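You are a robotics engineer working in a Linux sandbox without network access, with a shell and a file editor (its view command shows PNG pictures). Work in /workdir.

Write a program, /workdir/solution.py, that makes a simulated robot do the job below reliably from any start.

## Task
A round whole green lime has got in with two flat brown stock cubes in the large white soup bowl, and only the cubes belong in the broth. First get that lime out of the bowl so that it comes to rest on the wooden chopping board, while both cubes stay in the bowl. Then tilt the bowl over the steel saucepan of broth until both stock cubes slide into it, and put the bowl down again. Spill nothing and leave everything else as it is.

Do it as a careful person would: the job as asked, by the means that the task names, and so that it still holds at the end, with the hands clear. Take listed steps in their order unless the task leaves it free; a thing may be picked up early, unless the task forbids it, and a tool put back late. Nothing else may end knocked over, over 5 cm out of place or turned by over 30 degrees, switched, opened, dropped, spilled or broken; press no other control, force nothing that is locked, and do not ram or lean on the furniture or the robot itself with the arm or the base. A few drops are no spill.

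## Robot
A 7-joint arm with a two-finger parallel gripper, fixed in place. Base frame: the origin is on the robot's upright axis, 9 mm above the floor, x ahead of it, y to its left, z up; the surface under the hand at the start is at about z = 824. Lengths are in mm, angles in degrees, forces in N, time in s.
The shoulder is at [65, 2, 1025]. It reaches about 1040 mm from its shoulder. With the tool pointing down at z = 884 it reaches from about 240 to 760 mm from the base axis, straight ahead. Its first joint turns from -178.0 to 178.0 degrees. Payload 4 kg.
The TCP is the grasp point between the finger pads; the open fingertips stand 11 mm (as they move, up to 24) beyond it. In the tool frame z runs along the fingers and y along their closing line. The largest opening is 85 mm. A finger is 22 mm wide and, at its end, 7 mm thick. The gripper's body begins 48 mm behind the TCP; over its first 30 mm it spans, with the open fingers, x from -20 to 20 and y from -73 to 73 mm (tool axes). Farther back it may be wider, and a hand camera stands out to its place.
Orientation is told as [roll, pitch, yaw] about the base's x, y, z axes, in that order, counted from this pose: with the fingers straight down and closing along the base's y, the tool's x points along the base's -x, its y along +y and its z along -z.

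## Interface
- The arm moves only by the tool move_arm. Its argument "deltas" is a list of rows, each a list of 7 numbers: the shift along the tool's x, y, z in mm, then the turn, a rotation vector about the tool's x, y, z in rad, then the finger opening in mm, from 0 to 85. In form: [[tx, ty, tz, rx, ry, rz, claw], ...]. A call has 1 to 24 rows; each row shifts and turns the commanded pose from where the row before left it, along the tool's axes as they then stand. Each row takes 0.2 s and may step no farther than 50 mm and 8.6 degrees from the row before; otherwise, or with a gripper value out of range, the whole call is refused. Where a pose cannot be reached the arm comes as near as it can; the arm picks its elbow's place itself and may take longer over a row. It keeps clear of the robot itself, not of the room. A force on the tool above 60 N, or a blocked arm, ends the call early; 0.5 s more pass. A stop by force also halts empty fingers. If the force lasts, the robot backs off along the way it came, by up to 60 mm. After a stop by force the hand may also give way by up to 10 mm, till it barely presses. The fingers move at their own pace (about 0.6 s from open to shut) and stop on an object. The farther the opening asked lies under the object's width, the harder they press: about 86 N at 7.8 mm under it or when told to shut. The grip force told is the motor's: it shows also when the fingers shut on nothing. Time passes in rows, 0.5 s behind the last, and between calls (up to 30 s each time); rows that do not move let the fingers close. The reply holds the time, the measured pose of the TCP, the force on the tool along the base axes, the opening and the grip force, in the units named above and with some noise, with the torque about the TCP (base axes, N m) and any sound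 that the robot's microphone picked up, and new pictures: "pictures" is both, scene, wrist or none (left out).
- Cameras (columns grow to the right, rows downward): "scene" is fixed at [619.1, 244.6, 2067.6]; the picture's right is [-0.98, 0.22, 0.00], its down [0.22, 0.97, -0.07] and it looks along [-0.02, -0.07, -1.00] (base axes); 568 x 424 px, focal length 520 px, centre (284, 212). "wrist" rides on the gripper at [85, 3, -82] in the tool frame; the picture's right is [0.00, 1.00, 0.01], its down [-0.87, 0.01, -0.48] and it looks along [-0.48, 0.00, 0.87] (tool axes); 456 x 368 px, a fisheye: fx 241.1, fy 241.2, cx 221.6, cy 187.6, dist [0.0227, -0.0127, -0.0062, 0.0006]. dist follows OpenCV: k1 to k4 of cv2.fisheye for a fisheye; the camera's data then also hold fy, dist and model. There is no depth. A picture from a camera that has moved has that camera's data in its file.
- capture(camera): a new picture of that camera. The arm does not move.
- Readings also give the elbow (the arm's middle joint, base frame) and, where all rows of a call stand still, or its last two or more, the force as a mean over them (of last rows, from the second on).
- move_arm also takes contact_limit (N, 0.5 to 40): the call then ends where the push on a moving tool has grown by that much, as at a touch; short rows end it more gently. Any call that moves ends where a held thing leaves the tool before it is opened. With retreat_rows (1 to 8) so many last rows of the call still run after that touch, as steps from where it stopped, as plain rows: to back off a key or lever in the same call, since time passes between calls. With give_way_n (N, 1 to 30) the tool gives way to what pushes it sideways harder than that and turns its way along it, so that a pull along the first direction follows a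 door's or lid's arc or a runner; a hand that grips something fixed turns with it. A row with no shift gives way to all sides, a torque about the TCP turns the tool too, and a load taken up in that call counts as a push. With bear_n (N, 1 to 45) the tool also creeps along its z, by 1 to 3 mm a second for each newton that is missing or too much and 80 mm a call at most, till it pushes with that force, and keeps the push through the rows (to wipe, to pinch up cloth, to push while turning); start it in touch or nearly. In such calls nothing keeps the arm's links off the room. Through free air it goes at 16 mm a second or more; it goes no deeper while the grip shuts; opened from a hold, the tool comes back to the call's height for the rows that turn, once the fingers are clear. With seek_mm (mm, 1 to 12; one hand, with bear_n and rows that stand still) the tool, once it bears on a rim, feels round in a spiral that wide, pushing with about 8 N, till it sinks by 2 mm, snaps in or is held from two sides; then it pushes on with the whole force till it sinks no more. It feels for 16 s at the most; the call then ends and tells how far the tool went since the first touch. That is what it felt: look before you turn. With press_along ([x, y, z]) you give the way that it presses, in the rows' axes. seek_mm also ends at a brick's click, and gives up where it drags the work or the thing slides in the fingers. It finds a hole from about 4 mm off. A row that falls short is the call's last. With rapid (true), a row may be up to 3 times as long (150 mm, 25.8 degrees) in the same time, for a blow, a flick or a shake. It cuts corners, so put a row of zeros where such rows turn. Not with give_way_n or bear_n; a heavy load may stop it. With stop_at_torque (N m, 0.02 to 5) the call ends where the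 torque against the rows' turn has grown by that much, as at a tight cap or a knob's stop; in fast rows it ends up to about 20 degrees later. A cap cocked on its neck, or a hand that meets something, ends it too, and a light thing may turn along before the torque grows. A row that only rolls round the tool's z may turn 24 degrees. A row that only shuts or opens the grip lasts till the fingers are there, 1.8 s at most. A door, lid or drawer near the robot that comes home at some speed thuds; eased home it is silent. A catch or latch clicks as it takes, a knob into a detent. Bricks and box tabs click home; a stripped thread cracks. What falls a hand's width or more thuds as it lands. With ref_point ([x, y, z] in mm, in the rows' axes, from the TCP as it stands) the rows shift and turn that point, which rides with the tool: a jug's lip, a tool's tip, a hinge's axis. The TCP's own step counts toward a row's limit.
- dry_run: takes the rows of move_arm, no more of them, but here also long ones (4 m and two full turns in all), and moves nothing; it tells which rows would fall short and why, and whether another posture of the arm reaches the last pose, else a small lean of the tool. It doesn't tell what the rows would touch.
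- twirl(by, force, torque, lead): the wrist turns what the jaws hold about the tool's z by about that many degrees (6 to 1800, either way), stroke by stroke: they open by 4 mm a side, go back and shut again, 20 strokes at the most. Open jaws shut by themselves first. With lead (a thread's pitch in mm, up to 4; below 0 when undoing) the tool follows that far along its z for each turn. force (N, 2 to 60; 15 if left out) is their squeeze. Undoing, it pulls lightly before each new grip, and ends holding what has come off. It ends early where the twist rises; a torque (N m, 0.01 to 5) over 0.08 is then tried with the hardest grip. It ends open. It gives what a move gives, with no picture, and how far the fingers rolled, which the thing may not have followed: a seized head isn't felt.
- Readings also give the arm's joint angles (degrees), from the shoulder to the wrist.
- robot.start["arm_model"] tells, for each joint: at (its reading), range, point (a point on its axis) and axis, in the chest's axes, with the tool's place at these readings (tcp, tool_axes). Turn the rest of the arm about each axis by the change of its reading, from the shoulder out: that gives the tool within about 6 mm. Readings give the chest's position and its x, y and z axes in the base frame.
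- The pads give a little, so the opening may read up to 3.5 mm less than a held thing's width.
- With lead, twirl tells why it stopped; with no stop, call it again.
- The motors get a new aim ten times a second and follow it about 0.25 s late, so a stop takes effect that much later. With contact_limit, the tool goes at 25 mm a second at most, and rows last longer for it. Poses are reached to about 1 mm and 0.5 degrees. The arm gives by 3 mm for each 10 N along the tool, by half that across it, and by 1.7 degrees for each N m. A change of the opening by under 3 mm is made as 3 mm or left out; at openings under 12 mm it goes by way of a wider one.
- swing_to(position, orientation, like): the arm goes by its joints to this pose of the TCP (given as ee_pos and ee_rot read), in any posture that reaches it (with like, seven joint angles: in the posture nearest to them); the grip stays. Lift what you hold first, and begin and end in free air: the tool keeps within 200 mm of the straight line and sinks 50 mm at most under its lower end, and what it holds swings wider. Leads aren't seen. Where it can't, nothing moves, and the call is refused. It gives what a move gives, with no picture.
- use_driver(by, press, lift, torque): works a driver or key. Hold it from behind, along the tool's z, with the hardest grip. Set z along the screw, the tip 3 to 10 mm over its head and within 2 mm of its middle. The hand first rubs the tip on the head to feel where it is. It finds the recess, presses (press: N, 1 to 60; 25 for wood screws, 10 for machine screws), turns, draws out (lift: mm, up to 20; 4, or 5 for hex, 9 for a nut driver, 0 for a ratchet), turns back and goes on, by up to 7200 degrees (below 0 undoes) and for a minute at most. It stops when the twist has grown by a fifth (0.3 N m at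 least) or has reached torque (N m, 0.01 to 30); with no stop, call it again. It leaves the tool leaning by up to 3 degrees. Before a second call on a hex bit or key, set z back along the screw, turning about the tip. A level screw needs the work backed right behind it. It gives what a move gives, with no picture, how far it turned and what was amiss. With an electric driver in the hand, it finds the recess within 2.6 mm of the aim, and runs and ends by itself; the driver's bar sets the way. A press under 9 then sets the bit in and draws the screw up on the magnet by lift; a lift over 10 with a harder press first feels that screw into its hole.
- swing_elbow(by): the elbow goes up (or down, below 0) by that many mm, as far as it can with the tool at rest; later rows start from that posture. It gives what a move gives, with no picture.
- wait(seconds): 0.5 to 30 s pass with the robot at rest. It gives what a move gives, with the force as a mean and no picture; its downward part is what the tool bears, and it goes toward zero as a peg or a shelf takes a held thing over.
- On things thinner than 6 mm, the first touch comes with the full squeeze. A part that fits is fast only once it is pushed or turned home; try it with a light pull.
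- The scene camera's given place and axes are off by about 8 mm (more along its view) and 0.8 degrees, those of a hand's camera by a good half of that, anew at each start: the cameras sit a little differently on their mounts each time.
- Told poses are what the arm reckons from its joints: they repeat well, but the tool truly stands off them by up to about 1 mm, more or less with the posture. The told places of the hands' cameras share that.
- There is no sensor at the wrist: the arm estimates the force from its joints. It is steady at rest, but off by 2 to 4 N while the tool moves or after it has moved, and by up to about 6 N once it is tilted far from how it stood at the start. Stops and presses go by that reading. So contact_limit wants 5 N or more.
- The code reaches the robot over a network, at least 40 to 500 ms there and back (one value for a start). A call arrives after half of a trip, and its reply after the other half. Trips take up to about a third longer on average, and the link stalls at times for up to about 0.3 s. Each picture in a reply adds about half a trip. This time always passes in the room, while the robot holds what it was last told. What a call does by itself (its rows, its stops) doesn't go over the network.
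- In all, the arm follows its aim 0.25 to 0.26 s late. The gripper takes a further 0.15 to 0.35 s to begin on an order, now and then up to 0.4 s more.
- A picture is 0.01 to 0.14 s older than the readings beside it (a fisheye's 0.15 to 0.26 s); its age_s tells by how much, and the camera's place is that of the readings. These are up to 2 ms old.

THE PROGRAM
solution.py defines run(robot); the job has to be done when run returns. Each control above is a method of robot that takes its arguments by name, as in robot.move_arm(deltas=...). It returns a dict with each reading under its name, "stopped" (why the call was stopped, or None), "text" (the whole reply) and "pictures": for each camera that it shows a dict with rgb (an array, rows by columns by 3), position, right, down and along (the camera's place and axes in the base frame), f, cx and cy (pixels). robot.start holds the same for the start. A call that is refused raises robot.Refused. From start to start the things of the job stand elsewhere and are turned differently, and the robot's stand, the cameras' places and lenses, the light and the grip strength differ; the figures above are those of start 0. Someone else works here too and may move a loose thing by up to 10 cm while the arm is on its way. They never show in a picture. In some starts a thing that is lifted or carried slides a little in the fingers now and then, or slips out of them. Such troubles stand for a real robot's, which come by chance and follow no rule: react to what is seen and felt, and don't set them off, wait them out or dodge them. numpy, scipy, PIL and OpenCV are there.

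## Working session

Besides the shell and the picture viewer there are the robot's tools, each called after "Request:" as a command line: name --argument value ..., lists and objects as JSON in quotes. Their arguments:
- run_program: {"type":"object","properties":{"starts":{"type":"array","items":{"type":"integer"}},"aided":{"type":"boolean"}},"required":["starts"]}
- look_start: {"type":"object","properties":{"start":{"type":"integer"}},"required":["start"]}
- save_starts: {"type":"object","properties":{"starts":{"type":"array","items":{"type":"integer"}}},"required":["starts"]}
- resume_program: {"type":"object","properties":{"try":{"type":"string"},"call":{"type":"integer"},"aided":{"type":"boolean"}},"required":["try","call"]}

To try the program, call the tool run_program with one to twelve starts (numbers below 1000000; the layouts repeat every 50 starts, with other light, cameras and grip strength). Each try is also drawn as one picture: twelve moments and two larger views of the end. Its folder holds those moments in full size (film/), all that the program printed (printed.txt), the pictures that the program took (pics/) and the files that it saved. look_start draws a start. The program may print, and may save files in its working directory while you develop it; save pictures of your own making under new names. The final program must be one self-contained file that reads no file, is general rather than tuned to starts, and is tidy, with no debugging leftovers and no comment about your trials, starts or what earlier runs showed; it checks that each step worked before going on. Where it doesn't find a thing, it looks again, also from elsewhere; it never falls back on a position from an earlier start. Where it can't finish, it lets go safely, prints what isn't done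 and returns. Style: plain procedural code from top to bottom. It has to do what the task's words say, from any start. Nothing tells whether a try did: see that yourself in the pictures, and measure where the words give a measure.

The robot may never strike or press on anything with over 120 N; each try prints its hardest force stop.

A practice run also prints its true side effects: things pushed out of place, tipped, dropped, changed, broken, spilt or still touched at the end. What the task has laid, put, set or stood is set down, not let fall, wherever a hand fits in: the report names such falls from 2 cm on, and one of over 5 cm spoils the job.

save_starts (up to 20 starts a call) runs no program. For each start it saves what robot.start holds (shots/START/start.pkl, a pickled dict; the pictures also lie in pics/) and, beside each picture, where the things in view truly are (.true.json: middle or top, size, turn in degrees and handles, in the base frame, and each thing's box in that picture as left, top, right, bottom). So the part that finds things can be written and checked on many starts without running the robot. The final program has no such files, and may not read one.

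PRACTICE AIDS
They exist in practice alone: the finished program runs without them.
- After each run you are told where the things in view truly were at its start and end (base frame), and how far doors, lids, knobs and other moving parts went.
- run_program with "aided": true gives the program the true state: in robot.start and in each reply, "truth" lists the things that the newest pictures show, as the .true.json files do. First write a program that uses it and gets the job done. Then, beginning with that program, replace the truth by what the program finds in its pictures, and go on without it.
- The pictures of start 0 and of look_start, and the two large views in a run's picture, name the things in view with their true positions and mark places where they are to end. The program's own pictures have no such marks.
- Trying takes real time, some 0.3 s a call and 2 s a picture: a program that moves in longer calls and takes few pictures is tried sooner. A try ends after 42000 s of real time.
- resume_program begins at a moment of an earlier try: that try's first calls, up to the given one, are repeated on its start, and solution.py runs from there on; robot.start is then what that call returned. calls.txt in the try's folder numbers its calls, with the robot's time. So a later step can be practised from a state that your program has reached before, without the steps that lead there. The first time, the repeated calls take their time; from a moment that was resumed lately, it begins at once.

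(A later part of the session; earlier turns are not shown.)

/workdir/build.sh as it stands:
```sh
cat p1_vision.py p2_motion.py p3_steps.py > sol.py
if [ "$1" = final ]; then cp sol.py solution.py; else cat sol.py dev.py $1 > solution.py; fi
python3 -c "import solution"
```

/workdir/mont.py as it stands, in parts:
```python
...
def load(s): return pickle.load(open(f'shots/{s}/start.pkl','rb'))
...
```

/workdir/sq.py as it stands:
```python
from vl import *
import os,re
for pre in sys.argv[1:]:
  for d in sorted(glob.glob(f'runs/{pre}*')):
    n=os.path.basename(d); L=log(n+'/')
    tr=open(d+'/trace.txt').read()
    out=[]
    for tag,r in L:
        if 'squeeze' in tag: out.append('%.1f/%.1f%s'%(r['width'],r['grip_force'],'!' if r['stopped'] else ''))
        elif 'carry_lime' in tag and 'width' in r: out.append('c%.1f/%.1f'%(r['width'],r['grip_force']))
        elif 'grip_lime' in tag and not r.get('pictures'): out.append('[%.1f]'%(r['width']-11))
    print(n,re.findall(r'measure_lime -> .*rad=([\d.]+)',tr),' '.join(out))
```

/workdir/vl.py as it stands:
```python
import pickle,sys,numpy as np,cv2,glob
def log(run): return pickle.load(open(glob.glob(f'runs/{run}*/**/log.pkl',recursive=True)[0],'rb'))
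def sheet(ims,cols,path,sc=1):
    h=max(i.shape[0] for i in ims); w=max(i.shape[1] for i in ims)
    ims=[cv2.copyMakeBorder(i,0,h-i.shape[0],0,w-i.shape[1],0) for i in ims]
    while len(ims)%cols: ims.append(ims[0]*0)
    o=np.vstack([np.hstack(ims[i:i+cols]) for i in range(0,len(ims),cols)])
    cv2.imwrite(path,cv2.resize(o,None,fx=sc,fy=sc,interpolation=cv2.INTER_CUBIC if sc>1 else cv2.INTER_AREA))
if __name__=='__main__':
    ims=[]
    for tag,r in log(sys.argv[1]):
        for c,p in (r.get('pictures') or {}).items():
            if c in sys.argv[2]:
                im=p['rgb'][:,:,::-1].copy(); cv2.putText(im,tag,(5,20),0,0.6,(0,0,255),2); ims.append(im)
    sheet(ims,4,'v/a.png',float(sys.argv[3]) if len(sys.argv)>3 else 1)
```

```bash
cd /workdir && sed -i "s|L=log(n+'/')|L=pickle.load(open(d+'/log.pkl','rb'))|; s|    print(n,|    print(n,[t['size'][1:] for t in L[0][1].get('truth',[]) if t['name']=='lime'],|" sq.py && python3 sq.py 022 026
```

```text
022_start10 [[49.0, 47.0]] ['23.12', '24.02', '24.33'] [46.3] 48.0/0.0 47.7/4.4 47.1/6.6 c46.8/5.2
022_start13 [[45.0, 44.0]] ['21.99', '22.32', '22.61'] [44.2] 46.1/0.0 44.4/0.1 43.5/6.3 c43.5/6.3 c43.5/6.9
022_start17 [[42.0, 41.0]] ['19.51', '20.83', '20.54'] [39.0] 41.6/0.6 40.5/8.3 c40.5/7.8 c40.5/8.5
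022_start18 [[49.0, 47.0]] ['23.01', '23.81', '23.72'] [46.1] 48.5/0.0 51.1/2.4! 47.3/6.1 c47.3/6.4
022_start19 [[44.0, 43.0]] ['20.97', '22.01', '21.72'] [42.1] 44.4/0.0 42.9/3.6 42.9/5.4 c42.9/6.3 c42.9/5.7
022_start5 [[48.0, 46.0]] ['22.55', '23.78', '24.07'] [45.1] 47.2/0.1 45.2/9.3 c45.2/8.8 c45.2/8.6
022_start55 [[48.0, 46.0]] ['22.87', '23.34', '23.57'] [46.2] 48.4/0.1 46.8/5.0 c46.8/5.4 c46.8/4.7
022_start63 [[45.0, 44.0]] ['21.13', '22.06', '22.12'] [42.1] 44.4/0.2 43.5/4.6 c43.5/4.0 c43.5/4.1
026_start10 [[49.0, 47.0]] ['23.07', '23.97', '24.03'] [46.3] 48.0/0.5 47.7/3.8 47.1/7.2 c47.1/6.2
026_start12 [[46.0, 45.0]] ['21.90', '22.83', '22.79'] [44.3] 46.0/0.5 44.5/11.5 c44.5/11.3
026_start13 [[45.0, 44.0]] ['21.75', '22.87', '22.68'] [43.5] 45.2/0.0 44.0/2.9 44.4/0.0! 43.3/10.3 c43.3/10.6 c43.3/10.0
026_start17 [[42.0, 41.0]] ['19.57', '19.46', '19.40'] [39.5] 41.6/1.4 40.0/0.4! 38.9/0.4 37.5/8.9 c37.5/8.6 c37.5/8.9
026_start5 [[48.0, 46.0]] ['22.60', '23.65', '23.68'] [45.1] 47.5/0.1 45.9/5.8 c45.9/5.1 c45.9/4.9
026_start51 [[41.0, 40.0]] ['19.41', '20.25', '20.23'] [39.4] 41.2/0.1 40.0/4.9 c39.6/4.0
026_start52 [[43.0, 42.0]] ['20.19', '21.17', '21.26'] [40.1] 42.9/0.3 42.2/4.1 41.4/10.1 c41.4/10.3 c41.4/9.3
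026_start54 [[50.0, 48.0]] ['23.52', '24.58', '24.55', '24.55'] [47.0] 49.1/0.1 48.5/3.3 48.5/4.3 47.9/7.2 c47.9/7.2 [49.4] 51.2/0.0 49.1/0.0 48.8/2.8 48.5/4.2! 47.9/6.2 c47.9/7.4
026_start56 [[48.0, 46.0]] ['22.93', '23.60', '23.69'] [46.3] 48.3/0.0 46.7/0.6 45.6/5.3 c45.6/5.4 c45.6/5.4
026_start57 [[46.0, 45.0]] ['21.70', '22.85', '23.14'] [43.5] 45.6/0.6 44.9/2.8 48.5/0.0! 43.7/9.2 c43.7/9.4 c43.7/9.2
026_start58 [[44.0, 43.0]] ['20.74', '21.20', '21.43'] [41.0] 43.2/0.4 41.2/14.9 c41.2/15.8 c41.2/15.4
026_start59 [[48.0, 46.0]] ['22.42', '23.45', '23.90'] [45.0] 47.2/0.1 46.0/5.5 c46.0/5.0 c46.0/5.2
```

```bash
cd /workdir && for r in 013_start5 014* 015* 016* 017* 018* 019* 020* 021*; do for d in runs/$r; do echo "== $d"; grep -E '^[0-9]+ ' $d/trace.txt | grep -vE 'bowl|pan|pour|measure|board' | sed -E 's/^([0-9]+) .*t([0-9]+) .* w([0-9.]+) g([0-9]+) j[^]]*\] ?P? ?(\[.stopped)?.*/t\2:\3\/\4\5/' | head -40 | tr '\n' ' '; echo; done; done; cat x2.py; cat x1.py
```

```text
== runs/013_start5
t32:57.1/0 t36:57.1/0 t38:46.5/0 t40:37.3/12 t42:36.3/25 t43:57.8/0 t45:57.8/0 t54:49.2/0 t58:49.2/0 t60:36.0/34 t63:36.0/35 t67:36.0/35 t70:36.0/34 t72:36.0/35['stopped t74:36.0/35['stopped t75:36.0/35['stopped t78:36.0/34 t80:36.0/35 t83:36.0/35 t84:36.0/35['stopped t86:36.0/35['stopped t88:36.0/34['stopped t90:35.6/34 t92:35.6/34 t95:35.6/34 t97:35.6/34['stopped t98:35.6/34['stopped t100:35.6/34['stopped t102:35.6/34 t106:35.6/33 t110:34.6/27 t114:34.6/27 t118:34.6/27['stopped t119:34.6/27['stopped t121:34.6/27['stopped t123:40.9/0 t125:50.8/0 t127:50.8/0 t130:50.8/0 
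== runs/014_start5
t38:47.2/1 t42:47.5/0 t44:43.6/0 t46:46.9/0 t48:42.9/0 t49:45.5/0 t51:41.9/2 t53:44.9/0 t55:41.2/6 t56:43.6/0 t60:43.2/0 t62:38.3/1 t64:41.2/0 t66:37.6/2 t67:40.3/0 t71:39.9/0 t73:35.6/3 
== runs/015_start17
t32:41.6/1 t34:40.0/12 t35:41.6/0 t37:39.7/16 t38:41.6/0 t40:39.2/16 t42:40.8/2 t44:38.9/20 t45:39.2/11 t47:38.1/24 t48:39.2/6 t50:36.7/22 t52:37.3/12 t54:36.5/35 t56:37.5/9 t58:35.1/28 t59:36.5/8 t61:34.3/35 t62:34.8/34 t64:32.4/23 
== runs/016_start5
t37:57.1/0 t39:51.2/0 t41:47.9/1 t42:45.9/5 t44:45.9/5 t45:45.9/5 t47:37.6/35 t50:41.9/0 t52:50.8/0 t53:50.8/0 
== runs/017_start5
t38:49.2/0 t42:44.9/0 t45:50.8/0 t47:43.9/0 t49:43.9/0 t51:50.8/0 t53:42.9/0 t55:42.9/0 t57:50.8/0 t60:42.2/1 t61:42.2/2 t64:51.2/0 t66:40.9/10 t67:40.9/9 t70:51.2/0 t72:51.2/0 
== runs/018_start5
t38:36.3/40 t40:40.3/1 t41:40.3/0 t42:40.3/0 t44:40.3/0 t45:40.3/0 t47:40.3/0 t52:40.3/0 t55:40.3/0 t56:39.9/0 t57:40.3/0 t58:40.3/0 t60:40.3/0 t61:55.1/0 
== runs/019_start5
t38:57.1/0 t39:49.2/0 t40:45.2/0 t42:39.9/0 t44:37.3/0 t45:37.3/0 t46:37.3/0 t47:50.2/0 t49:47.2/0 t50:57.1/0 t52:57.1/0 t54:47.2/1 t55:51.2/0 t56:51.2/0 t58:45.9/5 t59:50.8/0 t60:50.8/0 t62:43.6/47 t63:51.5/0 t64:51.5/0 t66:43.6/0 t67:51.5/0 t68:51.5/0 t70:42.9/0 t72:51.5/0 t73:51.5/0 t74:41.9/2 t76:50.8/0 t77:50.8/0 t81:50.8/0 t82:50.8/0 t84:39.9/0 t85:50.8/0 t87:50.8/0 t88:39.3/1 t90:51.2/0 t91:51.2/0 t93:37.6/10 t94:51.2/0 t96:51.2/0 
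== runs/020_start11
t34:47.5/1 t35:52.5/0 t36:52.5/0 t37:47.2/4 t39:52.0/0 t40:52.0/0 t41:46.8/5 t42:52.5/0 t43:52.5/0 t44:46.5/10 t45:51.5/0 t46:51.5/0 t47:46.0/13 t48:52.5/0 t49:52.5/0 t50:45.5/19 t52:52.8/0 t53:52.8/0 t54:45.2/22 t55:52.5/0 t56:52.5/0 t57:45.2/30 t59:52.0/0 t60:52.0/0 t62:44.8/31 t63:52.0/0 t64:52.0/0 t66:43.5/36 t67:52.5/0 t68:52.8/0 
== runs/021_start5
t38:54.1/0 t39:46.5/5 t40:50.8/0 t42:45.9/8 t44:51.2/0 t45:45.2/14 t47:51.2/0 t51:51.2/0 t52:55.1/0 t54:45.2/0 t55:51.2/0 t56:44.6/0 t57:51.5/0 t59:43.6/1 t60:51.5/0 t62:41.9/9 t63:51.2/0 t65:55.1/0 t66:45.2/0 t68:51.2/0 t69:44.6/0 t71:51.2/0 t72:43.6/2 t74:51.5/0 t75:42.2/8 t76:50.8/0 

def _run(robot):
    w=robot.start['width']-12; t=[robot.start['t']]
    def G(a,n=1):
        r=robot.move_arm(deltas=[[0,0,0,0,0,0,a]]*n)
        print('%.1f>'%a,r['width'],r['grip_force'],round(r['t']-t[0],1),end=' | '); t[0]=r['t']; return r
    for yaw in (-.12,-.12,.36):
        t[0]=robot.move_arm(deltas=[[0,0,0,0,0,yaw/3,w+10]]*3)['t']; print('\nyaw',yaw)
        for a in (-.5,.5,1.5,3):
            r=G(w-a); t[0]=robot.move_arm(deltas=[[0,0,0,0,0,0,w+6]])['t']

def _run(robot):
    global RIM_DEPTH, WALL_LEAN
    job=begin(robot) if 'arm_model' in robot.start else None
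    T=lambda n='soup bowl':[t for t in job.reading['truth'] if t['name']==n]
    print(T()[0])
    for d,lean in ((22,15),(26,17),(34,21),(37,23),(40,25),(43,27),(46,29)):
        RIM_DEPTH,WALL_LEAN=d,lean
        b=T()[0]; job.bowl=np.array([*b['centre'][:2],b['foot_top_z'][1],69.6]); c0=np.array(b['centre'])
        job.slip=np.zeros(5); job.stand=(job.bowl[:3].copy(),turn(UP,bearing(job,job.bowl)-45))
        p,R=tool_for(job,*job.stand)
        travel(job,(p-60*R[:,2],R),claw=30)
        move(job,[(p,R)],step=5,contact_limit=7,pictures='wrist'); s=job.reading['stopped']; c1=np.array(T()[0]['centre'])-c0
        set_claw(job,0); c2=np.array(T()[0]['centre'])-c0; t2=T()[0]['tilt']; w=job.reading['width']; F=job.reading['contact_force']
        move(job,[(p+20*UP,R)],step=8,pictures='wrist'); c3=np.array(T()[0]['centre'])-c0-(tool_pose(job)[0]-p)
        print(d,lean,s,c1,'shut',c2,t2,w,F,'lift',c3,T()[0]['tilt'],job.reading['width'],job.reading['grip_force'],fit_slip(job.pictures['wrist'],tool_pose(job),69.6,job.slip),[np.round(np.array(t['centre'])-T()[0]['centre']) for t in T('stock cube')])
        move(job,[(p+1*UP,R)],step=5); set_claw(job,30); move(job,[(p-60*R[:,2],R)],step=15,pictures='wrist')
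```

```bash
cd /workdir && for r in 021_start5 020_start11 019_start5 017_start5 016_start5 015_start17 014_start5; do echo == $r; head -c 900 runs/$r/printed.txt; echo; done; python3 - <<'EOF'
from vl import *
L=log('026_start17')
print(L[15][1]['text'][300:]); print(L[15][1]['stopped'])
EOF
```

```text
== 021_start5

yaw -0.12
45.6> 46.5 4.8 1.5 | 44.6> 45.9 7.6 1.5 | 43.6> 45.2 13.9 1.6 | 42.1> 41.9 0.1 2.5 | 
yaw -0.12
45.6> 45.2 0.1 1.5 | 44.6> 44.6 0.2 1.3 | 43.6> 43.6 0.9 1.5 | 42.1> 41.9 9.4 1.5 | 
yaw 0.36
45.6> 45.2 0.0 1.5 | 44.6> 44.6 0.1 1.5 | 43.6> 43.6 2.1 1.5 | 42.1> 42.2 8.5 1.6 | 
== 020_start11
47.5> 47.5 1.2 1.2 | 46.5> 47.2 3.8 1.0 | 45.5> 46.8 5.3 1.2 | 44.5> 46.5 10.4 1.0 | 43.5> 46.0 12.9 1.0 | 42.5> 45.5 19.0 1.1 | 41.5> 45.2 22.1 1.2 | 40.5> 45.2 29.7 1.2 | 39.5> 44.8 31.4 1.9 | 38.5> 43.5 36.2 1.8 | 
== 019_start5
49.0> 49.2 0.1 3.0 | 44.6> 45.2 0.2 1.4 | 40.0> 39.9 0.0 1.5 | 38.0> 37.3 0.3 1.6 | 37.0> 37.3 0.1 1.0 | 35.5> 37.3 0.0 1.1 | 50.0> 50.2 0.1 1.5 | 48.0> 47.2 0.0 1.5 | 57.0> 57.1 0.5 1.3 | 
46.6> 47.2 1.1 3.5 | 45.6> 45.9 5.1 1.3 | 44.6> 43.6 46.9 1.2 | 43.6> 43.6 0.0 1.4 | 42.6> 42.9 0.5 1.5 | 41.6> 41.9 1.9 1.5 | 40.6> 41.9 0.1 2.1 | 39.6> 39.9 0.1 1.5 | 38.6> 39.3 1.2 1.5 | 37.6> 37.6 10.1 1.7 | 
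== 017_start5
49.1 49.2 0.1 2.1 80
44.6 44.9 0.1 2.4 74
44.6 44.9 0.1 1.9 74
51.1 50.8 0.0 2.3 73
43.6 43.9 0.1 2.3 75
43.6 43.9 0.4 1.9 75
51.1 50.8 0.2 2.1 73
42.6 42.9 0.0 2.0 76
42.6 42.9 0.1 1.9 75
51.1 50.8 0.0 2.2 74
41.6 42.2 1.1 2.3 74
41.6 42.2 2.0 1.9 74
51.1 51.2 0.0 2.1 73
40.6 40.9 9.9 2.0 73
40.6 40.9 9.4 1.8 72
51.1 51.2 0.0 2.3 74
51.1 51.2 0.1 1.9 73

== 016_start5
57.1 57.1 0.1 1.3 80 [-0.2, -1.4, 2.6] None
51.1 51.2 0.1 1.9 80 [-0.2, -1.4, 2.6] None
48.1 47.9 0.6 1.4 78 [-0.5, -1.4, 2.5] None
45.1 45.9 5.0 1.4 76 [-0.4, -1.3, 2.7] None
45.1 45.9 5.1 1.5 76 [-0.3, -1.2, 2.7] None
45.1 45.9 5.3 1.4 76 [-0.3, -1.2, 2.7] None
42.1 37.6 34.6 2.4 69 [-1.0, -1.3, 4.9] None
42.1 41.9 0.1 1.0 72 [1.9, -1.0, 2.6] None
42.1 41.9 0.0 1.5 73 [1.9, -1.0, 2.6] None
51.1 50.8 0.0 1.6 71 [1.9, -1.0, 2.6] None
51.1 50.8 0.0 1.5 71 [1.9, -1.0, 2.6] None

== 015_start17
[(41.3, 41.6, 0.6), (38.3, 40.0, 11.7, 2.0), (37.3, 39.7, 15.8, 1.8), (36.3, 39.2, 15.9, 2.0), (35.3, 38.9, 20.5, 2.0), (34.3, 38.1, 24.5, 1.6), (33.3, 36.7, 21.5, 2.0), (32.3, 36.5, 34.9, 1.7), (31.3, 35.1, 27.5, 2.1), (30.3, 34.3, 34.7, 1.8), (29.3, 32.4, 22.9, 1.5)]

== 014_start5
[(47.1, 47.2, 0.6), (44.1, 44.9, 0.1, 2.1), (43.1, 43.6, 0.1, 2.1), (42.1, 42.9, 0.1, 2.1), (41.1, 41.9, 1.7, 2.3), (40.1, 41.2, 6.1, 2.1), (39.1, 39.3, 0.0, 2.4), (38.1, 38.3, 0.9, 2.3), (37.1, 37.6, 2.4, 2.0), (36.1, 36.0, 0.1, 2.2), (35.1, 35.6, 3.2, 2.3)]

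t the tool's z of: [310.0, -200.0]
chest position: [-0.0, -0.0, 1024.8]
chest axes: [[1.0, 0.0, 0.0], [0.0, 1.0, 0.0], [0.0, 0.0, 1.0]]
stopped in row 3: the held thing left the tool; the commanded pose is now the measured one
stopped in row 3: the held thing left the tool; the commanded pose is now the measured one
```

```bash
cd /workdir && python3 - <<'EOF'
from vl import *
L=log('026_start5/')  if 0 else pickle.load(open('runs/026_start5/log.pkl','rb'))
for i,(t,r) in enumerate(L[:5]):
    print(t,[k for k in r if k not in('text',)], r.get('t'))
print(L[2][1]['text'][:300])
import os
for d in sorted(glob.glob('runs/026*')):
    L=pickle.load(open(d+'/log.pkl','rb'))
    ts=[(tag,r['t']) for tag,r in L if 't' in r]
    print(d,[round(b[1]-a[1],1) for a,b in zip(ts,ts[1:]) if 'squeeze' in b[0]],[round(b[1]-a[1],1) for a,b in zip(ts,ts[1:]) if 'release_l' in b[0]])
EOF
sed -n 12,18p runs/026_start5/calls.txt; grep -E '^1[2-6] ' runs/026_start5/trace.txt | cut -c1-80
```

```text
start ['stopped', 't', 'ee_pos', 'ee_rot', 'contact_force', 'ft_torque', 'width', 'grip_force', 'joint angles', 'elbow', 'chest position', 'chest axes', 'truth', 'pictures', 'arm_model'] 0.0
1 measure_bowl ['stopped', 't', 'ee_pos', 'ee_rot', 'contact_force', 'ft_torque', 'width', 'grip_force', 'joint angles', 'elbow', 'chest position', 'chest axes', 'truth', 'pictures', '_state'] 4.5
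2 measure_bowl ['stopped', 't', 'ee_pos', 'ee_rot', 'contact_force', 'mean force', 'ft_torque', 'width', 'grip_force', 'joint angles', 'elbow', "joints allow a turn about the tool's z of", 'chest position', 'chest axes', 'truth', 'pictures', '_state'] 5.6
3 measure_bowl ['stopped', 'taken', 'truth', 'pictures', '_state'] None
4 measure_bowl ['stopped', 't', 'ee_pos', 'ee_rot', 'contact_force', 'ft_torque', 'width', 'grip_force', 'joint angles', 'elbow', "joints allow a turn about the tool's z of", 'chest position', 'chest axes', 'truth', 'pictures', '_state'] 7.7
t: 5.6
ee_pos: [367.7, 141.4, 1159.0]
ee_rot: [0.1, -0.3, -61.6]
contact_force: [0.2, 0.0, 0.4]
mean force: [0.2, 0.0, 0.39]
ft_torque: [-0.11, 0.02, -0.02]
width: 85.1
grip_force: 0.0
joint angles: [18.8, 3.5, -6.4, 82.2, 0.7, 94.2, 93.2]
elbow: [86.1, 3.0, 1445.1]
joints allow a turn about the too
runs/026_start10 [1.5, 1.9, 2.2] [1.9, 1.7]
runs/026_start12 [1.9, 1.8] [2.4, 1.7]
runs/026_start13 [1.2, 2.0, 2.9, 1.6] [2.2, 1.5]
runs/026_start17 [1.2, 2.4, 1.6, 1.4] [2.0, 1.4]
runs/026_start5 [1.9, 1.9] [2.1, 2.0]
runs/026_start51 [1.8, 2.0] [2.1, 1.8]
runs/026_start52 [1.4, 2.9, 2.0] [1.6, 1.6]
runs/026_start54 [1.6, 1.8, 2.1, 1.6, 1.6, 1.9, 1.8, 1.2, 1.8] [1.8, 1.6, 2.0, 1.6]
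runs/026_start56 [1.4, 1.7, 1.8] [1.6, 1.4]
runs/026_start57 [1.6, 1.8, 1.2, 1.7] [1.8, 1.8]
runs/026_start58 [1.5, 2.1] [1.9, 1.6]
runs/026_start59 [1.6, 1.7] [1.7, 1.5]
12 32.0 s move_arm
13 36.3 s move_arm
14 38.2 s move_arm
15 40.1 s move_arm
16 44.0 s move_arm
17 48.1 s move_arm
18 51.1 s move_arm
12 grip_lime t32 [358.  124.6 956. ] F[ 2 -3  2] w56.1 g0 j[ 10   9 -14 115   2 
13 grip_lime t36 [358.3 123.  880. ] F[ 2 -1  2] w56.1 g0 j[ 12  17 -13 123   6 
14 squeeze_lime t38 [358.2 123.  880.3] F[ 2 -1  2] w47.5 g0 j[ 12  17 -13 123  
15 squeeze_lime t40 [358.3 123.  880.4] F[ 2 -1  2] w45.9 g6 j[ 12  17 -13 123  
16 carry_lime t44 [522.2  42.3 937.8] F[1 0 0] w45.9 g5 j[-1 27 -9 92  5 60 78] 
```

```bash
cd /workdir && grep -h 'pick_bowl t.* P' runs/026_*/trace.txt | grep -oE 'w1[0-9.]+ g[0-9]+' | tr '\n' ' '; cat > x4.py <<'EOF'

def _run(robot):
    def G(*a,shift=0.0):
        return robot.move_arm(deltas=[[shift*(-1)**i,0,0,0,0,0,x] for i,x in enumerate(a)])
    def s1(c): return G(c+5.5,c,c)
    def s2(c): G(c+3.2); return G(c)
    def s3(c): G(c+8); return G(c)
    def s4(c): G(c+5.5); return G(c,c,c,c,c,c,shift=0.3)
    L=robot.start['width']+0.2; t=robot.start['t']
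    for under in (1.3,2.2):
      for S in (s2,s4,s1,s3):
        print('\n',S.__name__,under,end=': ')
        for i in range(12):
            c=L-under; r=S(c); dt=r['t']-t; t=r['t']
            print('%+.1f/%.0f%s(%.1f)'%(r['width']-c,r['grip_force'],'!' if r['stopped'] else '',dt),end=' ')
            if r['grip_force']<0.6 and not r['stopped'] or r['grip_force']>25:
                for k in range(14):
                    r=s2(c)
                    if r['grip_force']>1: break
                    c-=0.6
                L=r['width']+r['grip_force']/7; t=r['t']; print('[L=%.1f]'%L,end=' ')
                if L<28: return
EOF
sh build.sh x4.py
```

```text
w10.5 g58 w12.3 g73 w12.0 g53 w10.8 g80 w11.9 g85 w12.9 g46 w12.9 g36 w13.6 g28 w12.0 g23 w11.3 g32 w11.5 g86 w11.6 g42 
```

Request:
resume_program --try "026_start17" --call 14

```text
start 17: the program ran to its end; ended at 272 s after 170 calls; force stops 0; side effects: whole lime is still touched; picture: runs/027_start17/film.png
truly, at the start (base frame, mm): lime middle [376.0, 123.0, 871.0], turned -92.0 degrees; chopping board top [644.0, 45.0, 861.0], turned -90.0 degrees; soup bowl middle [375.0, 141.0, 872.0], turned -91.0 degrees; saucepan middle [606.0, 523.0, 894.0], turned 81.0 degrees; stock cube middle [391.0, 149.0, 853.0], turned -96.0 degrees; stock cube middle [360.0, 150.0, 853.0], turned -86.0 degrees; spring onion middle [530.0, 117.0, 868.0], turned -90.0 degrees; four zone key middle [292.0, 402.0, 845.0], slid to -0.0 (shut 0.0, open 1.0)
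truly, at the end (base frame, mm): lime middle [377.0, 124.0, 870.0], turned -93.0 degrees; chopping board top [644.0, 45.0, 861.0], turned -90.0 degrees; soup bowl middle [375.0, 141.0, 872.0], turned -92.0 degrees; saucepan middle [606.0, 523.0, 894.0], turned 81.0 degrees; stock cube middle [389.0, 152.0, 853.0], turned -103.0 degrees; stock cube middle [361.0, 151.0, 853.0], turned -80.0 degrees; spring onion middle [530.0, 117.0, 868.0], turned -90.0 degrees; spring onion middle [568.0, 99.0, 868.0], turned -91.0 degrees; teaspoon middle [593.0, 203.0, 867.0], turned -10.0 degrees; spring onion leaf middle [588.0, 0.0, 865.0], turned to 0.0 degrees (shut -70.0, open 70.0); spring onion leaf middle [596.0, 7.0, 864.0], turned to 0.0 degrees (shut -70.0, open 70.0); ginger piece middle [635.0, 132.0, 871.0], turned -90.0 degrees; spring onion leaf middle [614.0, -13.0, 868.0], turned to -0.1 degrees (shut -70.0, open 70.0); spring onion leaf middle [632.0, 17.0, 865.0], turned to 0.1 degrees (shut -70.0, open 70.0); spring onion leaf middle [621.0, -7.0, 863.0], turned to -0.1 degrees (shut -70.0, open 70.0); oak chopping board middle [644.0, 45.0, 850.0], turned -90.0 degrees
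truly, parts that move: four zone key slides from 0 (shut) to 1 (open) mm: -0 at the start, -0 to -0 on the way, -0 at the end; spring onion leaf turns from -70 (shut) to 70 (open) degrees: 0 at the start, 0 to 0 on the way, 0 at the end; spring onion leaf turns from -70 (shut) to 70 (open) degrees: 0 at the start, 0 to 0 on the way, 0 at the end; spring onion leaf turns from -70 (shut) to 70 (open) degrees: -0.1 at the start, -0.1 to -0.1 on the way, -0.1 at the end; spring onion leaf turns from -70 (shut) to 70 (open) degrees: 0.1 at the start, 0.1 to 0.1 on the way, 0.1 at the end; spring onion leaf turns from -70 (shut) to 70 (open) degrees: -0.1 at the start, -0.1 to -0.1 on the way, -0.1 at the end; spring onion leaf turns from -70 (shut) to 70 (open) degrees: -0.1 at the start, -0.1 to -0.1 on the way, -0.1 at the end; top utensil unit drawer slides from 0 (shut) to 445 (open) mm: 0 at the start, 0 to 0 on the way, 0 at the end

 s2 1.3: +0.8/2(2.6) +0.8/2(2.6) +0.8/1(2.5) +1.1/1(2.6) +0.8/3(2.5) +0.8/2(2.6) +0.8/1(2.5) +1.1/2(2.6) +0.8/3(2.6) +0.8/2(2.5) +0.8/2(2.6) +1.1/1(2.5) 
 s4 1.3: +0.8/3(3.4) +0.8/2(3.1) +0.8/1(3.0) +1.1/1(2.9) +0.8/3(3.1) +0.8/2(3.2) +0.8/1(3.1) +0.8/2(3.1) +0.8/3(3.4) +0.8/2(3.1) +0.8/2(3.2) +0.8/2(3.1) 
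 s1 1.3: +1.1/1(1.8) +0.8/3(1.9) +0.8/2(1.8) +0.8/2(1.8) +0.8/1(1.9) +1.1/0(1.8) [L=41.6] +1.0/2(1.7) +1.0/3(2.0) +1.0/2(1.9) +1.0/2(2.0) +1.0/4(1.8) +1.0/2(2.0) 
 s3 1.3: +1.0/2(2.1) +1.0/1(2.1) +1.0/3(2.2) +1.0/2(2.3) +1.0/1(2.4) +0.5/3(2.3) +1.0/3(2.3) +1.0/2(2.2) +1.0/2(1.9) +1.0/3(2.2) +1.0/3(2.3) +1.0/2(2.1) 
 s2 2.2: +1.1/8(2.7) +1.4/6(2.5) +0.6/11(2.6) +0.6/10(2.6) +1.4/6(2.5) +0.6/10(2.6) +1.4/6(2.5) +0.6/10(2.6) +0.6/11(2.6) +0.6/11(2.5) +0.6/11(2.6) +0.6/11(2.5) 
 s4 2.2: +0.6/12(3.4) +0.6/11(3.3) +0.6/10(3.3) +0.6/9(3.2) +1.4/6(3.3) +0.6/11(3.1) +0.6/11(3.3) +0.6/11(3.6) +1.4/6(3.3) +0.6/11(3.5) +0.6/9(3.4) +1.4/6(2.9) 
 s1 2.2: +1.4/4(1.6) +0.6/10(1.8) +1.4/5(1.7) +0.6/10(1.8) +1.4/6(2.0) +0.6/12(2.2) +0.6/11(1.7) +0.6/11(2.0) +0.6/11(2.0) +0.6/12(2.2) +0.6/11(1.7) +0.6/11(1.8) 
 s3 2.2: +0.6/11(2.3) +0.6/10(2.4) +0.6/11(2.5) +0.6/10(2.2) +1.4/7(2.1) +0.6/11(2.6) +0.6/11(2.4) +0.6/10(2.5) +1.4/6(2.5) +0.6/11(2.6) +0.6/11(2.1) +0.6/11(2.1)
```

```bash
cd /workdir && sed -i "s/L=robot.start\['width'\]+0.2/L=robot.start['width']-0.3/" x4.py && sh build.sh x4.py
```

```text
(no output)
```

Request:
resume_program --try "026_start5" --call 14

```text
start 5: the program ran to its end; ended at 379 s after 204 calls; force stops 0; side effects: whole lime broken; whole lime is still touched; picture: runs/028_start5/film.png
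truly, at the start (base frame, mm): lime middle [358.0, 124.0, 872.0], turned -86.0 degrees; chopping board top [634.0, 60.0, 854.0], turned -80.0 degrees; soup bowl middle [358.0, 145.0, 865.0], turned -89.0 degrees; saucepan middle [496.0, 409.0, 887.0], turned 155.0 degrees; stock cube middle [374.0, 145.0, 847.0], turned -89.0 degrees; stock cube middle [342.0, 145.0, 847.0], turned -89.0 degrees; spring onion middle [511.0, 109.0, 862.0], turned -80.0 degrees; spring onion middle [551.0, 98.0, 862.0], turned -80.0 degrees; teaspoon middle [556.0, 204.0, 861.0], turned 1.0 degrees; four zone key middle [266.0, 398.0, 838.0], slid to -0.0 (shut 0.0, open 1.0)
truly, at the end (base frame, mm): lime middle [360.0, 128.0, 867.0], turned -90.0 degrees; chopping board top [634.0, 60.0, 854.0], turned -80.0 degrees; soup bowl middle [358.0, 144.0, 865.0], turned -89.0 degrees; saucepan middle [496.0, 409.0, 887.0], turned 155.0 degrees; stock cube middle [370.0, 157.0, 847.0], turned -101.0 degrees; stock cube middle [344.0, 155.0, 847.0], turned -78.0 degrees; spring onion middle [511.0, 109.0, 862.0], turned -80.0 degrees; top utensil unit drawer middle [417.0, 70.0, 722.0], slid to 0.0 (shut 0.0, open 439.0); spring onion middle [551.0, 98.0, 862.0], turned -80.0 degrees; teaspoon middle [556.0, 204.0, 861.0], turned 1.0 degrees; ginger piece middle [610.0, 142.0, 866.0], turned -80.0 degrees; spring onion leaf middle [589.0, 6.0, 858.0], turned to 0.0 degrees (shut -70.0, open 70.0); spring onion leaf middle [595.0, 14.0, 857.0], turned to -0.0 degrees (shut -70.0, open 70.0); lemongrass stalk middle [451.0, -143.0, 838.0], turned -12.0 degrees; oak chopping board middle [634.0, 60.0, 844.0], turned -80.0 degrees; spring onion leaf middle [628.0, 31.0, 858.0], turned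 to 0.0 degrees (shut -70.0, open 70.0)
truly, parts that move: four zone key slides from 0 (shut) to 1 (open) mm: -0 at the start, -0 to -0 on the way, -0 at the end; spring onion leaf turns from -70 (shut) to 70 (open) degrees: 0 at the start, 0 to 0 on the way, 0 at the end; spring onion leaf turns from -70 (shut) to 70 (open) degrees: -0 at the start, -0 to -0 on the way, -0 at the end; spring onion leaf turns from -70 (shut) to 70 (open) degrees: -0 at the start, -0 to -0 on the way, -0 at the end; spring onion leaf turns from -70 (shut) to 70 (open) degrees: 0 at the start, 0 to 0 on the way, 0 at the end; spring onion leaf turns from -70 (shut) to 70 (open) degrees: -0 at the start, -0 to -0 on the way, -0 at the end; spring onion leaf turns from -70 (shut) to 70 (open) degrees: -0 at the start, -0 to -0 on the way, -0 at the end; top utensil unit drawer slides from 0 (shut) to 439 (open) mm: 0 at the start, 0 to 0 on the way, 0 at the end

 s2 1.3: +1.6/0(2.2) [L=46.7] +1.1/4(3.1) +0.1/7(3.1) -0.2/10(3.2) +1.1/3(2.8) +0.1/8(3.2) -0.2/9(3.1) +0.1/8(3.1) -0.2/9(3.2) -0.2/9(3.2) +1.1/4(3.0) +0.1/8(3.2) 
 s4 1.3: -0.2/10(4.0) +1.1/4(3.9) -0.2/10(3.8) +1.1/3(3.8) -0.2/8(4.0) -0.2/10(3.5) +1.1/4(3.9) -0.2/8(3.8) -0.2/11(4.1) +1.1/4(3.8) -0.2/9(4.1) +0.5/0!(3.7) 
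 s1 1.3: +0.1/0(1.9) [L=43.2] +1.0/3(1.8) +1.0/2(2.1) +0.3/3(2.3) +1.0/3(2.1) +1.0/2(1.9) +1.0/4(2.0) +1.0/3(2.2) +1.0/2(2.1) +1.0/2(1.9) +1.0/3(2.0) +1.0/2(2.1) 
 s3 1.3: +0.3/4(2.6) +1.0/2(3.0) +1.0/2(3.0) +0.3/4(2.7) +1.0/2(2.9) +1.0/2(3.0) +0.3/3(3.0) +1.0/3(2.9) +1.0/2(3.0) +0.3/4(2.7) +1.0/3(2.8) +1.0/2(2.6) 
 s2 2.2: +9.8/1!(2.8) +0.9/7(3.2) -4.0/40(3.1) [L=39.5] +2.3/2!(3.0) +1.0/8(3.2) -3.0/45(3.2) [L=36.6] +9.5/0!(3.1) +0.2/0(3.2) [L=34.6] +0.9/12(2.5) +1.6/6(3.3) +1.3/7(3.2) +1.3/8(3.2) 
 s4 2.2: +0.9/0!(3.8) +0.9/1(4.0) +0.3/3(3.9) +0.9/2(3.7) +0.9/1(3.8) +0.9/1(3.6) +0.3/3(3.8) +0.9/2(3.9) +0.9/2(3.8) +0.9/2(3.6) +0.3/3(3.7) +0.9/2(4.0) 
 s1 2.2: +0.3/3(2.1) +0.3/3(2.0) +0.9/2(2.2) +0.9/1(2.2) +0.3/3(2.5) +0.9/2(2.3) +0.9/1(2.3) +0.3/4(2.6) +0.9/2(2.4) +0.3/2(1.9) +0.9/2(2.3) +0.9/1(2.2) 
 s3 2.2: +0.3/3(3.0) +0.9/2(2.9) +0.9/2(3.0) +0.9/1(2.7) +0.3/4(2.8) +0.9/2(2.9) +0.9/1(3.1) +0.9/1(2.8) +0.9/3(2.8) +0.9/2(2.8) +0.9/2(2.9) +0.9/2(3.1)
```

```bash
cd /workdir && cat > x4.py <<'EOF'

def _run(robot):
    def G(*a,shift=0.0):
        return robot.move_arm(deltas=[[shift*(-1)**i*(i<2),0,0,0,0,0,x] for i,x in enumerate(a)])
    def s2(c): G(c+4); return G(c)
    def s5(c): G(c+6.5); return G(c,c+1.3,c+1.3,c+1.3,c+1.3,c+1.3,shift=0.3)
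    def s6(c): G(c+6.5); return G(c,c+1.3,c+1.3,c+1.3,c+1.3,c+1.3,shift=1.1)
    L=robot.start['width']-0.3; t=robot.start['t']
    for S,under,n in ((s5,-2,5),(s6,-2,5),(s5,2.2,20),(s6,2.2,15),(s5,3.0,20)):
        print('\n',S.__name__,under,end=': ')
        for i in range(n):
            c=L-under; r=S(c); dt=r['t']-t; t=r['t']
            print('%+.1f/%.0f%s(%.1f)'%(r['width']-c,r['grip_force'],'!' if r['stopped'] else '',dt),end=' ')
            if under>0 and (r['grip_force']<0.6 or r['grip_force']>25):
                for k in range(14):
                    r=s2(c)
                    if r['grip_force']>1.6: break
                    c-=0.5
                L=r['width']+r['grip_force']/7; t=r['t']; print('[L=%.1f]'%L,end=' ')
                if L<28: return
EOF
sh build.sh x4.py
```

```text
(no output)
```

Request:
resume_program --try "026_start5" --call 14

```text
start 5: the program ran to its end; ended at 318 s after 152 calls; force stops 0; side effects: whole lime broken; whole lime is still touched; picture: runs/029_start5/film.png
truly, at the start (base frame, mm): lime middle [358.0, 124.0, 872.0], turned -86.0 degrees; chopping board top [634.0, 60.0, 854.0], turned -80.0 degrees; soup bowl middle [358.0, 145.0, 865.0], turned -89.0 degrees; saucepan middle [496.0, 409.0, 887.0], turned 155.0 degrees; stock cube middle [374.0, 145.0, 847.0], turned -89.0 degrees; stock cube middle [342.0, 145.0, 847.0], turned -89.0 degrees; spring onion middle [511.0, 109.0, 862.0], turned -80.0 degrees; spring onion middle [551.0, 98.0, 862.0], turned -80.0 degrees; teaspoon middle [556.0, 204.0, 861.0], turned 1.0 degrees; four zone key middle [266.0, 398.0, 838.0], slid to -0.0 (shut 0.0, open 1.0)
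truly, at the end (base frame, mm): lime middle [358.0, 126.0, 867.0], turned -89.0 degrees; chopping board top [634.0, 60.0, 854.0], turned -80.0 degrees; soup bowl middle [358.0, 142.0, 865.0], turned -90.0 degrees; saucepan middle [496.0, 409.0, 887.0], turned 155.0 degrees; stock cube middle [370.0, 155.0, 847.0], turned -104.0 degrees; stock cube middle [343.0, 152.0, 847.0], turned -76.0 degrees; spring onion middle [511.0, 109.0, 862.0], turned -80.0 degrees; top utensil unit drawer middle [417.0, 70.0, 722.0], slid to 0.0 (shut 0.0, open 439.0); spring onion middle [551.0, 98.0, 862.0], turned -80.0 degrees; teaspoon middle [556.0, 204.0, 861.0], turned 1.0 degrees; ginger piece middle [610.0, 142.0, 866.0], turned -80.0 degrees; spring onion leaf middle [589.0, 6.0, 858.0], turned to 0.0 degrees (shut -70.0, open 70.0); spring onion leaf middle [595.0, 14.0, 857.0], turned to -0.0 degrees (shut -70.0, open 70.0); lemongrass stalk middle [451.0, -143.0, 838.0], turned -12.0 degrees; oak chopping board middle [634.0, 60.0, 844.0], turned -80.0 degrees; spring onion leaf middle [628.0, 31.0, 858.0], turned to 0.0 degrees (shut -70.0, open 70.0)
truly, parts that move: four zone key slides from 0 (shut) to 1 (open) mm: -0 at the start, -0 to -0 on the way, -0 at the end; top utensil unit drawer slides from 0 (shut) to 439 (open) mm: 0 at the start, 0 to 0 on the way, 0 at the end; spring onion leaf turns from -70 (shut) to 70 (open) degrees: 0 at the start, 0 to 0 on the way, 0 at the end; spring onion leaf turns from -70 (shut) to 70 (open) degrees: -0 at the start, -0 to -0 on the way, -0 at the end; spring onion leaf turns from -70 (shut) to 70 (open) degrees: 0 at the start, 0 to 0 on the way, 0 at the end

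 s5 -2: +0.3/0(3.9) +0.3/0(4.0) +0.3/0(4.0) +0.3/0(3.7) +0.3/0(3.8) 
 s6 -2: +1.6/0(3.3) +1.6/0(3.4) +1.6/0(3.4) +1.6/0(3.7) +1.6/0(3.4) 
 s5 2.2: +0.9/6(3.5) +2.2/0(4.2) [L=46.4] +1.3/7(4.0) +1.3/8(3.8) +1.3/7(3.9) +1.3/0(4.3) [L=42.1] +1.3/5(4.0) +1.3/6(4.0) +1.3/7(4.0) +1.0/9(4.3) +1.3/6(3.7) +1.3/7(3.8) +1.3/7(3.9) +0.4/11(4.0) +1.3/6(4.0) +1.0/7(3.8) +0.4/12(3.8) +1.3/6(3.9) +1.3/6(3.8) +1.7/4(3.5) 
 s6 2.2: +1.7/3(3.4) +2.0/2(3.3) +2.0/2(3.6) +1.7/3(3.3) +2.0/3(3.5) +2.0/2(3.4) +2.0/2(3.5) +1.7/4(3.4) +2.0/2(3.6) +2.0/2(3.6) +1.7/4(3.3) +2.0/3(3.4) +2.0/2(3.4) +1.7/4(3.4) +2.0/3(3.5) 
 s5 3.0: +1.2/13(4.3) +1.2/13(4.2) +1.2/14(4.0) +1.2/13(4.1) +1.2/12(4.3) +1.2/14(4.2) +1.2/14(4.1) +1.2/13(3.9) +2.1/8(3.6) +1.2/13(4.2) +2.1/0(4.1) [L=38.5] +1.8/10(4.0) +1.8/9(4.0) +1.8/8(3.6) +1.8/8(3.8) +1.8/9(3.7) +1.8/8(4.0) +1.8/9(3.9) +1.8/8(4.0) +1.8/9(4.0)
```

```bash
cd /workdir && cat > x4.py <<'EOF'

def _run(robot):
    def G(*a,shift=0.0):
        return robot.move_arm(deltas=[[shift*(-1)**i*(i<2),0,0,0,0,0,x] for i,x in enumerate(a)])
    def s2(c): G(c+4); return G(c)
    def s7(c,a): G(c+7); G(c+3); return G(c+a,c+a)
    L=robot.start['width']-0.5; t=robot.start['t']
    for a,under,n in ((1.0,-2,3),(1.2,-2.1,3),(1.4,-2.2,3),(1.7,-2.3,3),(1.1,2.2,35),(1.1,2.8,25)):
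        print('\n',a,under,end=': ')
        for i in range(n):
            c=L-under; r=s7(c,a); dt=r['t']-t; t=r['t']
            print('%+.1f/%.0f%s'%(r['width']-c,r['grip_force'],'!' if r['stopped'] else ''),end=' ')
            if under>0 and (r['grip_force']<0.6 and r['width']-c<2 or r['grip_force']>25):
                for k in range(14):
                    r=s2(c)
                    if r['grip_force']>1.6: break
                    c-=0.5
                L=r['width']+r['grip_force']/7; t=r['t']; print('[L=%.1f]'%L,end=' ')
                if L<28: return
EOF
sh build.sh x4.py
```

```text
(no output)
```

Request:
resume_program --try "026_start5" --call 14

```text
start 5: the program ran to its end; ended at 356 s after 216 calls; force stops 0; side effects: whole lime is still touched; picture: runs/030_start5/film.png
truly, at the start (base frame, mm): lime middle [358.0, 124.0, 872.0], turned -86.0 degrees; chopping board top [634.0, 60.0, 854.0], turned -80.0 degrees; soup bowl middle [358.0, 145.0, 865.0], turned -89.0 degrees; saucepan middle [496.0, 409.0, 887.0], turned 155.0 degrees; stock cube middle [374.0, 145.0, 847.0], turned -89.0 degrees; stock cube middle [342.0, 145.0, 847.0], turned -89.0 degrees; spring onion middle [511.0, 109.0, 862.0], turned -80.0 degrees; spring onion middle [551.0, 98.0, 862.0], turned -80.0 degrees; teaspoon middle [556.0, 204.0, 861.0], turned 1.0 degrees; four zone key middle [266.0, 398.0, 838.0], slid to -0.0 (shut 0.0, open 1.0)
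truly, at the end (base frame, mm): lime middle [359.0, 127.0, 868.0], turned -86.0 degrees; chopping board top [634.0, 60.0, 854.0], turned -80.0 degrees; soup bowl middle [358.0, 145.0, 865.0], turned -89.0 degrees; saucepan middle [496.0, 409.0, 887.0], turned 155.0 degrees; stock cube middle [372.0, 154.0, 847.0], turned -96.0 degrees; stock cube middle [343.0, 153.0, 847.0], turned -82.0 degrees; spring onion middle [511.0, 109.0, 862.0], turned -80.0 degrees; top utensil unit drawer middle [417.0, 70.0, 722.0], slid to 0.0 (shut 0.0, open 439.0); spring onion middle [551.0, 98.0, 862.0], turned -80.0 degrees; teaspoon middle [556.0, 204.0, 861.0], turned 1.0 degrees; ginger piece middle [610.0, 142.0, 866.0], turned -80.0 degrees; spring onion leaf middle [589.0, 6.0, 858.0], turned to 0.0 degrees (shut -70.0, open 70.0); spring onion leaf middle [595.0, 14.0, 857.0], turned to -0.0 degrees (shut -70.0, open 70.0); lemongrass stalk middle [451.0, -143.0, 838.0], turned -12.0 degrees; oak chopping board middle [634.0, 60.0, 844.0], turned -80.0 degrees; spring onion leaf middle [628.0, 31.0, 858.0], turned to 0.0 degrees (shut -70.0, open 70.0)
truly, parts that move: four zone key slides from 0 (shut) to 1 (open) mm: -0 at the start, -0 to -0 on the way, -0 at the end; top utensil unit drawer slides from 0 (shut) to 439 (open) mm: 0 at the start, 0 to 0 on the way, 0 at the end; spring onion leaf turns from -70 (shut) to 70 (open) degrees: 0 at the start, 0 to 0 on the way, 0 at the end; spring onion leaf turns from -70 (shut) to 70 (open) degrees: -0 at the start, -0 to -0 on the way, -0 at the end; spring onion leaf turns from -70 (shut) to 70 (open) degrees: 0 at the start, 0 to 0 on the way, 0 at the end

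 1.0 -2: +2.5/0 +2.5/0 +2.5/0 
 1.2 -2.1: +0.4/0 +0.4/0 +0.4/0 
 1.4 -2.2: +0.3/0 +0.3/0 +0.3/0 
 1.7 -2.3: +3.5/0 +3.5/0 +3.5/0 
 1.1 2.2: +2.7/0 +2.7/0 +2.7/0 +2.7/0 +2.7/0 +2.7/0 +2.7/0 +2.7/0 +2.7/0 +2.7/0 +2.7/0 +2.7/0 +2.7/0 +2.7/0 +2.7/0 +2.7/0 +2.7/0 +2.7/0 +2.7/0 +2.7/0 +2.7/0 +2.7/0 +2.7/0 +2.7/0 +2.7/0 +2.7/0 +2.7/0 +2.7/0 +2.7/0 +2.7/0 +2.7/0 +2.7/0 +2.7/0 +2.7/0 +2.7/0 
 1.1 2.8: +1.7/6 +1.3/7 +1.3/7 +1.3/7 +1.3/8 +1.3/7 +1.3/7 +1.3/7 +1.3/7 +1.3/8 +1.3/8 +2.3/5! +1.3/7 +1.3/7 +1.3/7 +1.3/8 +1.3/7 +1.3/7 +8.9/2! +1.7/6 +1.3/7 +1.3/7 +1.3/8 +1.3/8 +1.3/7
```

```bash
cd /workdir && python3 - <<'EOF'
import pickle
for run in ('030_start5','028_start5'):
    L=pickle.load(open(f'runs/{run}/log.pkl','rb'))
    idx=[i for i,(t,r) in enumerate(L) if r['stopped'] or r['grip_force']>25]
    for i in idx:
        print(run,i,' | '.join('%.1fs %.1f/%.1f F%s%s'%(L[j][1]['t']-L[j-1][1]['t'],L[j][1]['width'],L[j][1]['grip_force'],[round(x) for x in L[j][1]['contact_force']],' '+L[j][1]['stopped'][11:30] if L[j][1]['stopped'] else '') for j in range(i-3,min(i+3,len(L)))))
L=pickle.load(open(f'runs/030_start5/log.pkl','rb'))
print([ (r['width'],r['grip_force']) for t,r in L[-45:]])
EOF
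```

```text
030_start5 177 1.7s 45.5/7.7 F[1, -1, 2] | 1.4s 50.8/0.2 F[2, 1, -1] | 1.7s 47.2/0.7 F[2, 1, -1] | 1.9s 46.5/4.7 F[2, 1, -1] row 2: the held thi | 1.5s 51.2/0.1 F[2, 1, -1] | 1.5s 47.2/0.8 F[2, 1, -1]
030_start5 198 1.7s 45.5/7.4 F[2, -1, 2] | 1.5s 50.8/0.0 F[2, -1, 2] | 1.6s 47.2/1.1 F[2, -1, 2] | 1.9s 53.1/1.9 F[2, -1, 2] row 2: the held thi | 1.3s 51.5/0.0 F[2, -1, 2] | 1.2s 47.5/0.1 F[2, -1, 2]
028_start5 52 1.3s 50.8/0.1 F[0, 1, 3] | 2.8s 45.2/9.4 F[0, 1, 4] | 1.5s 50.5/0.1 F[0, 1, 3] | 2.2s 45.9/0.2 F[0, 1, 2] row 5: the held thi | 1.9s 45.5/0.1 F[0, 1, 2] | 1.6s 48.5/0.1 F[0, 1, 2]
028_start5 102 1.3s 50.5/0.1 F[2, 0, 2] | 1.3s 42.9/2.0 F[2, 0, 2] | 1.1s 42.9/1.0 F[2, 0, 2] | 1.7s 50.8/0.6 F[2, -1, 5] row 1: the held thi | 1.6s 44.6/0.1 F[2, -1, 5] | 1.6s 41.9/6.7 F[2, -1, 6]
028_start5 106 1.6s 44.6/0.1 F[2, -1, 5] | 1.6s 41.9/6.7 F[2, -1, 6] | 1.6s 44.6/0.1 F[2, -1, 5] | 1.5s 37.0/40.3 F[1, -2, 8] | 1.6s 44.6/0.0 F[1, -2, 5] | 1.6s 41.6/0.0 F[1, -2, 5]
028_start5 118 1.6s 42.9/0.1 F[1, -2, 5] | 1.2s 39.3/1.7 F[1, -2, 5] | 1.1s 39.3/2.3 F[1, -2, 5] | 1.9s 39.6/2.3 F[1, -2, 5] row 1: the held thi | 1.6s 40.3/0.1 F[1, -2, 3] | 1.6s 38.3/8.4 F[2, -2, 4]
028_start5 122 1.6s 40.3/0.1 F[1, -2, 3] | 1.6s 38.3/8.4 F[2, -2, 4] | 1.6s 40.9/0.2 F[0, -2, 2] | 1.6s 34.3/44.7 F[0, -2, 3] | 1.6s 40.9/0.1 F[-1, 0, 4] | 1.6s 37.6/0.0 F[-1, 0, 4]
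028_start5 130 1.7s 39.6/0.4 F[-1, 0, 4] | 1.5s 36.3/2.4 F[-1, 0, 4] | 1.1s 36.3/2.3 F[-1, 0, 4] | 2.0s 43.9/0.1 F[-1, 0, 4] row 1: the held thi | 1.6s 37.6/0.0 F[-1, 0, 4] | 1.6s 34.6/0.5 F[-1, 0, 4]
028_start5 146 1.6s 36.0/0.2 F[0, -1, 4] | 1.6s 33.7/7.5 F[0, -1, 4] | 1.3s 38.0/0.1 F[0, -1, 4] | 2.5s 33.3/0.0 F[0, -1, 4] row 6: the held thi | 1.5s 38.0/0.1 F[0, -1, 4] | 2.5s 33.3/1.0 F[0, -1, 4]
[(50.8, 0.0), (47.2, 0.3), (45.5, 7.7), (50.8, 0.2), (47.2, 0.7), (46.5, 4.7), (51.2, 0.1), (47.2, 0.8), (45.5, 7.2), (50.8, 0.1), (47.2, 0.4), (45.5, 7.2), (50.8, 0.1), (47.2, 0.9), (45.5, 7.4), (50.8, 0.1), (47.2, 0.4), (45.5, 7.8), (50.8, 0.0), (47.2, 0.2), (45.5, 7.4), (50.8, 0.1), (47.2, 0.4), (45.5, 7.4), (50.8, 0.0), (47.2, 1.1), (53.1, 1.9), (51.5, 0.0), (47.5, 0.1), (45.9, 6.0), (51.5, 0.1), (47.5, 0.1), (45.5, 6.7), (51.2, 0.0), (47.2, 0.3), (45.5, 6.8), (51.2, 0.1), (47.2, 0.5), (45.5, 7.6), (51.2, 0.1), (47.2, 0.3), (45.5, 7.8), (50.8, 0.0), (47.2, 0.9), (45.5, 7.3)]
```

```bash
cd /workdir && cat > x5.py <<'EOF'

def _run(robot):
    def G(*a): return robot.move_arm(deltas=[[0,0,0,0,0,0,x] for x in a])
    t=robot.start['t']
    for k in (dict(by=-6,force=4,lead=-0.5),dict(by=6,force=4),dict(by=6,force=4,lead=-0.5),dict(by=-20,force=4,lead=-2),dict(by=20,force=4,lead=-2)):
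        try: r=robot.twirl(**k)
        except robot.Refused as e: print(k,e); continue
        print(k,round(r['t']-t,1),r['ee_pos'],r['ee_rot'],r['width'],r['grip_force'],r['stopped'],r['text'].split('\n')[-1][:150]); t=G(52)['t']
    for c in (47,46.5,46): G(52); r=G(c); print(c,r['width'],r['grip_force'])
EOF
sh build.sh x5.py
```

```text
(no output)
```

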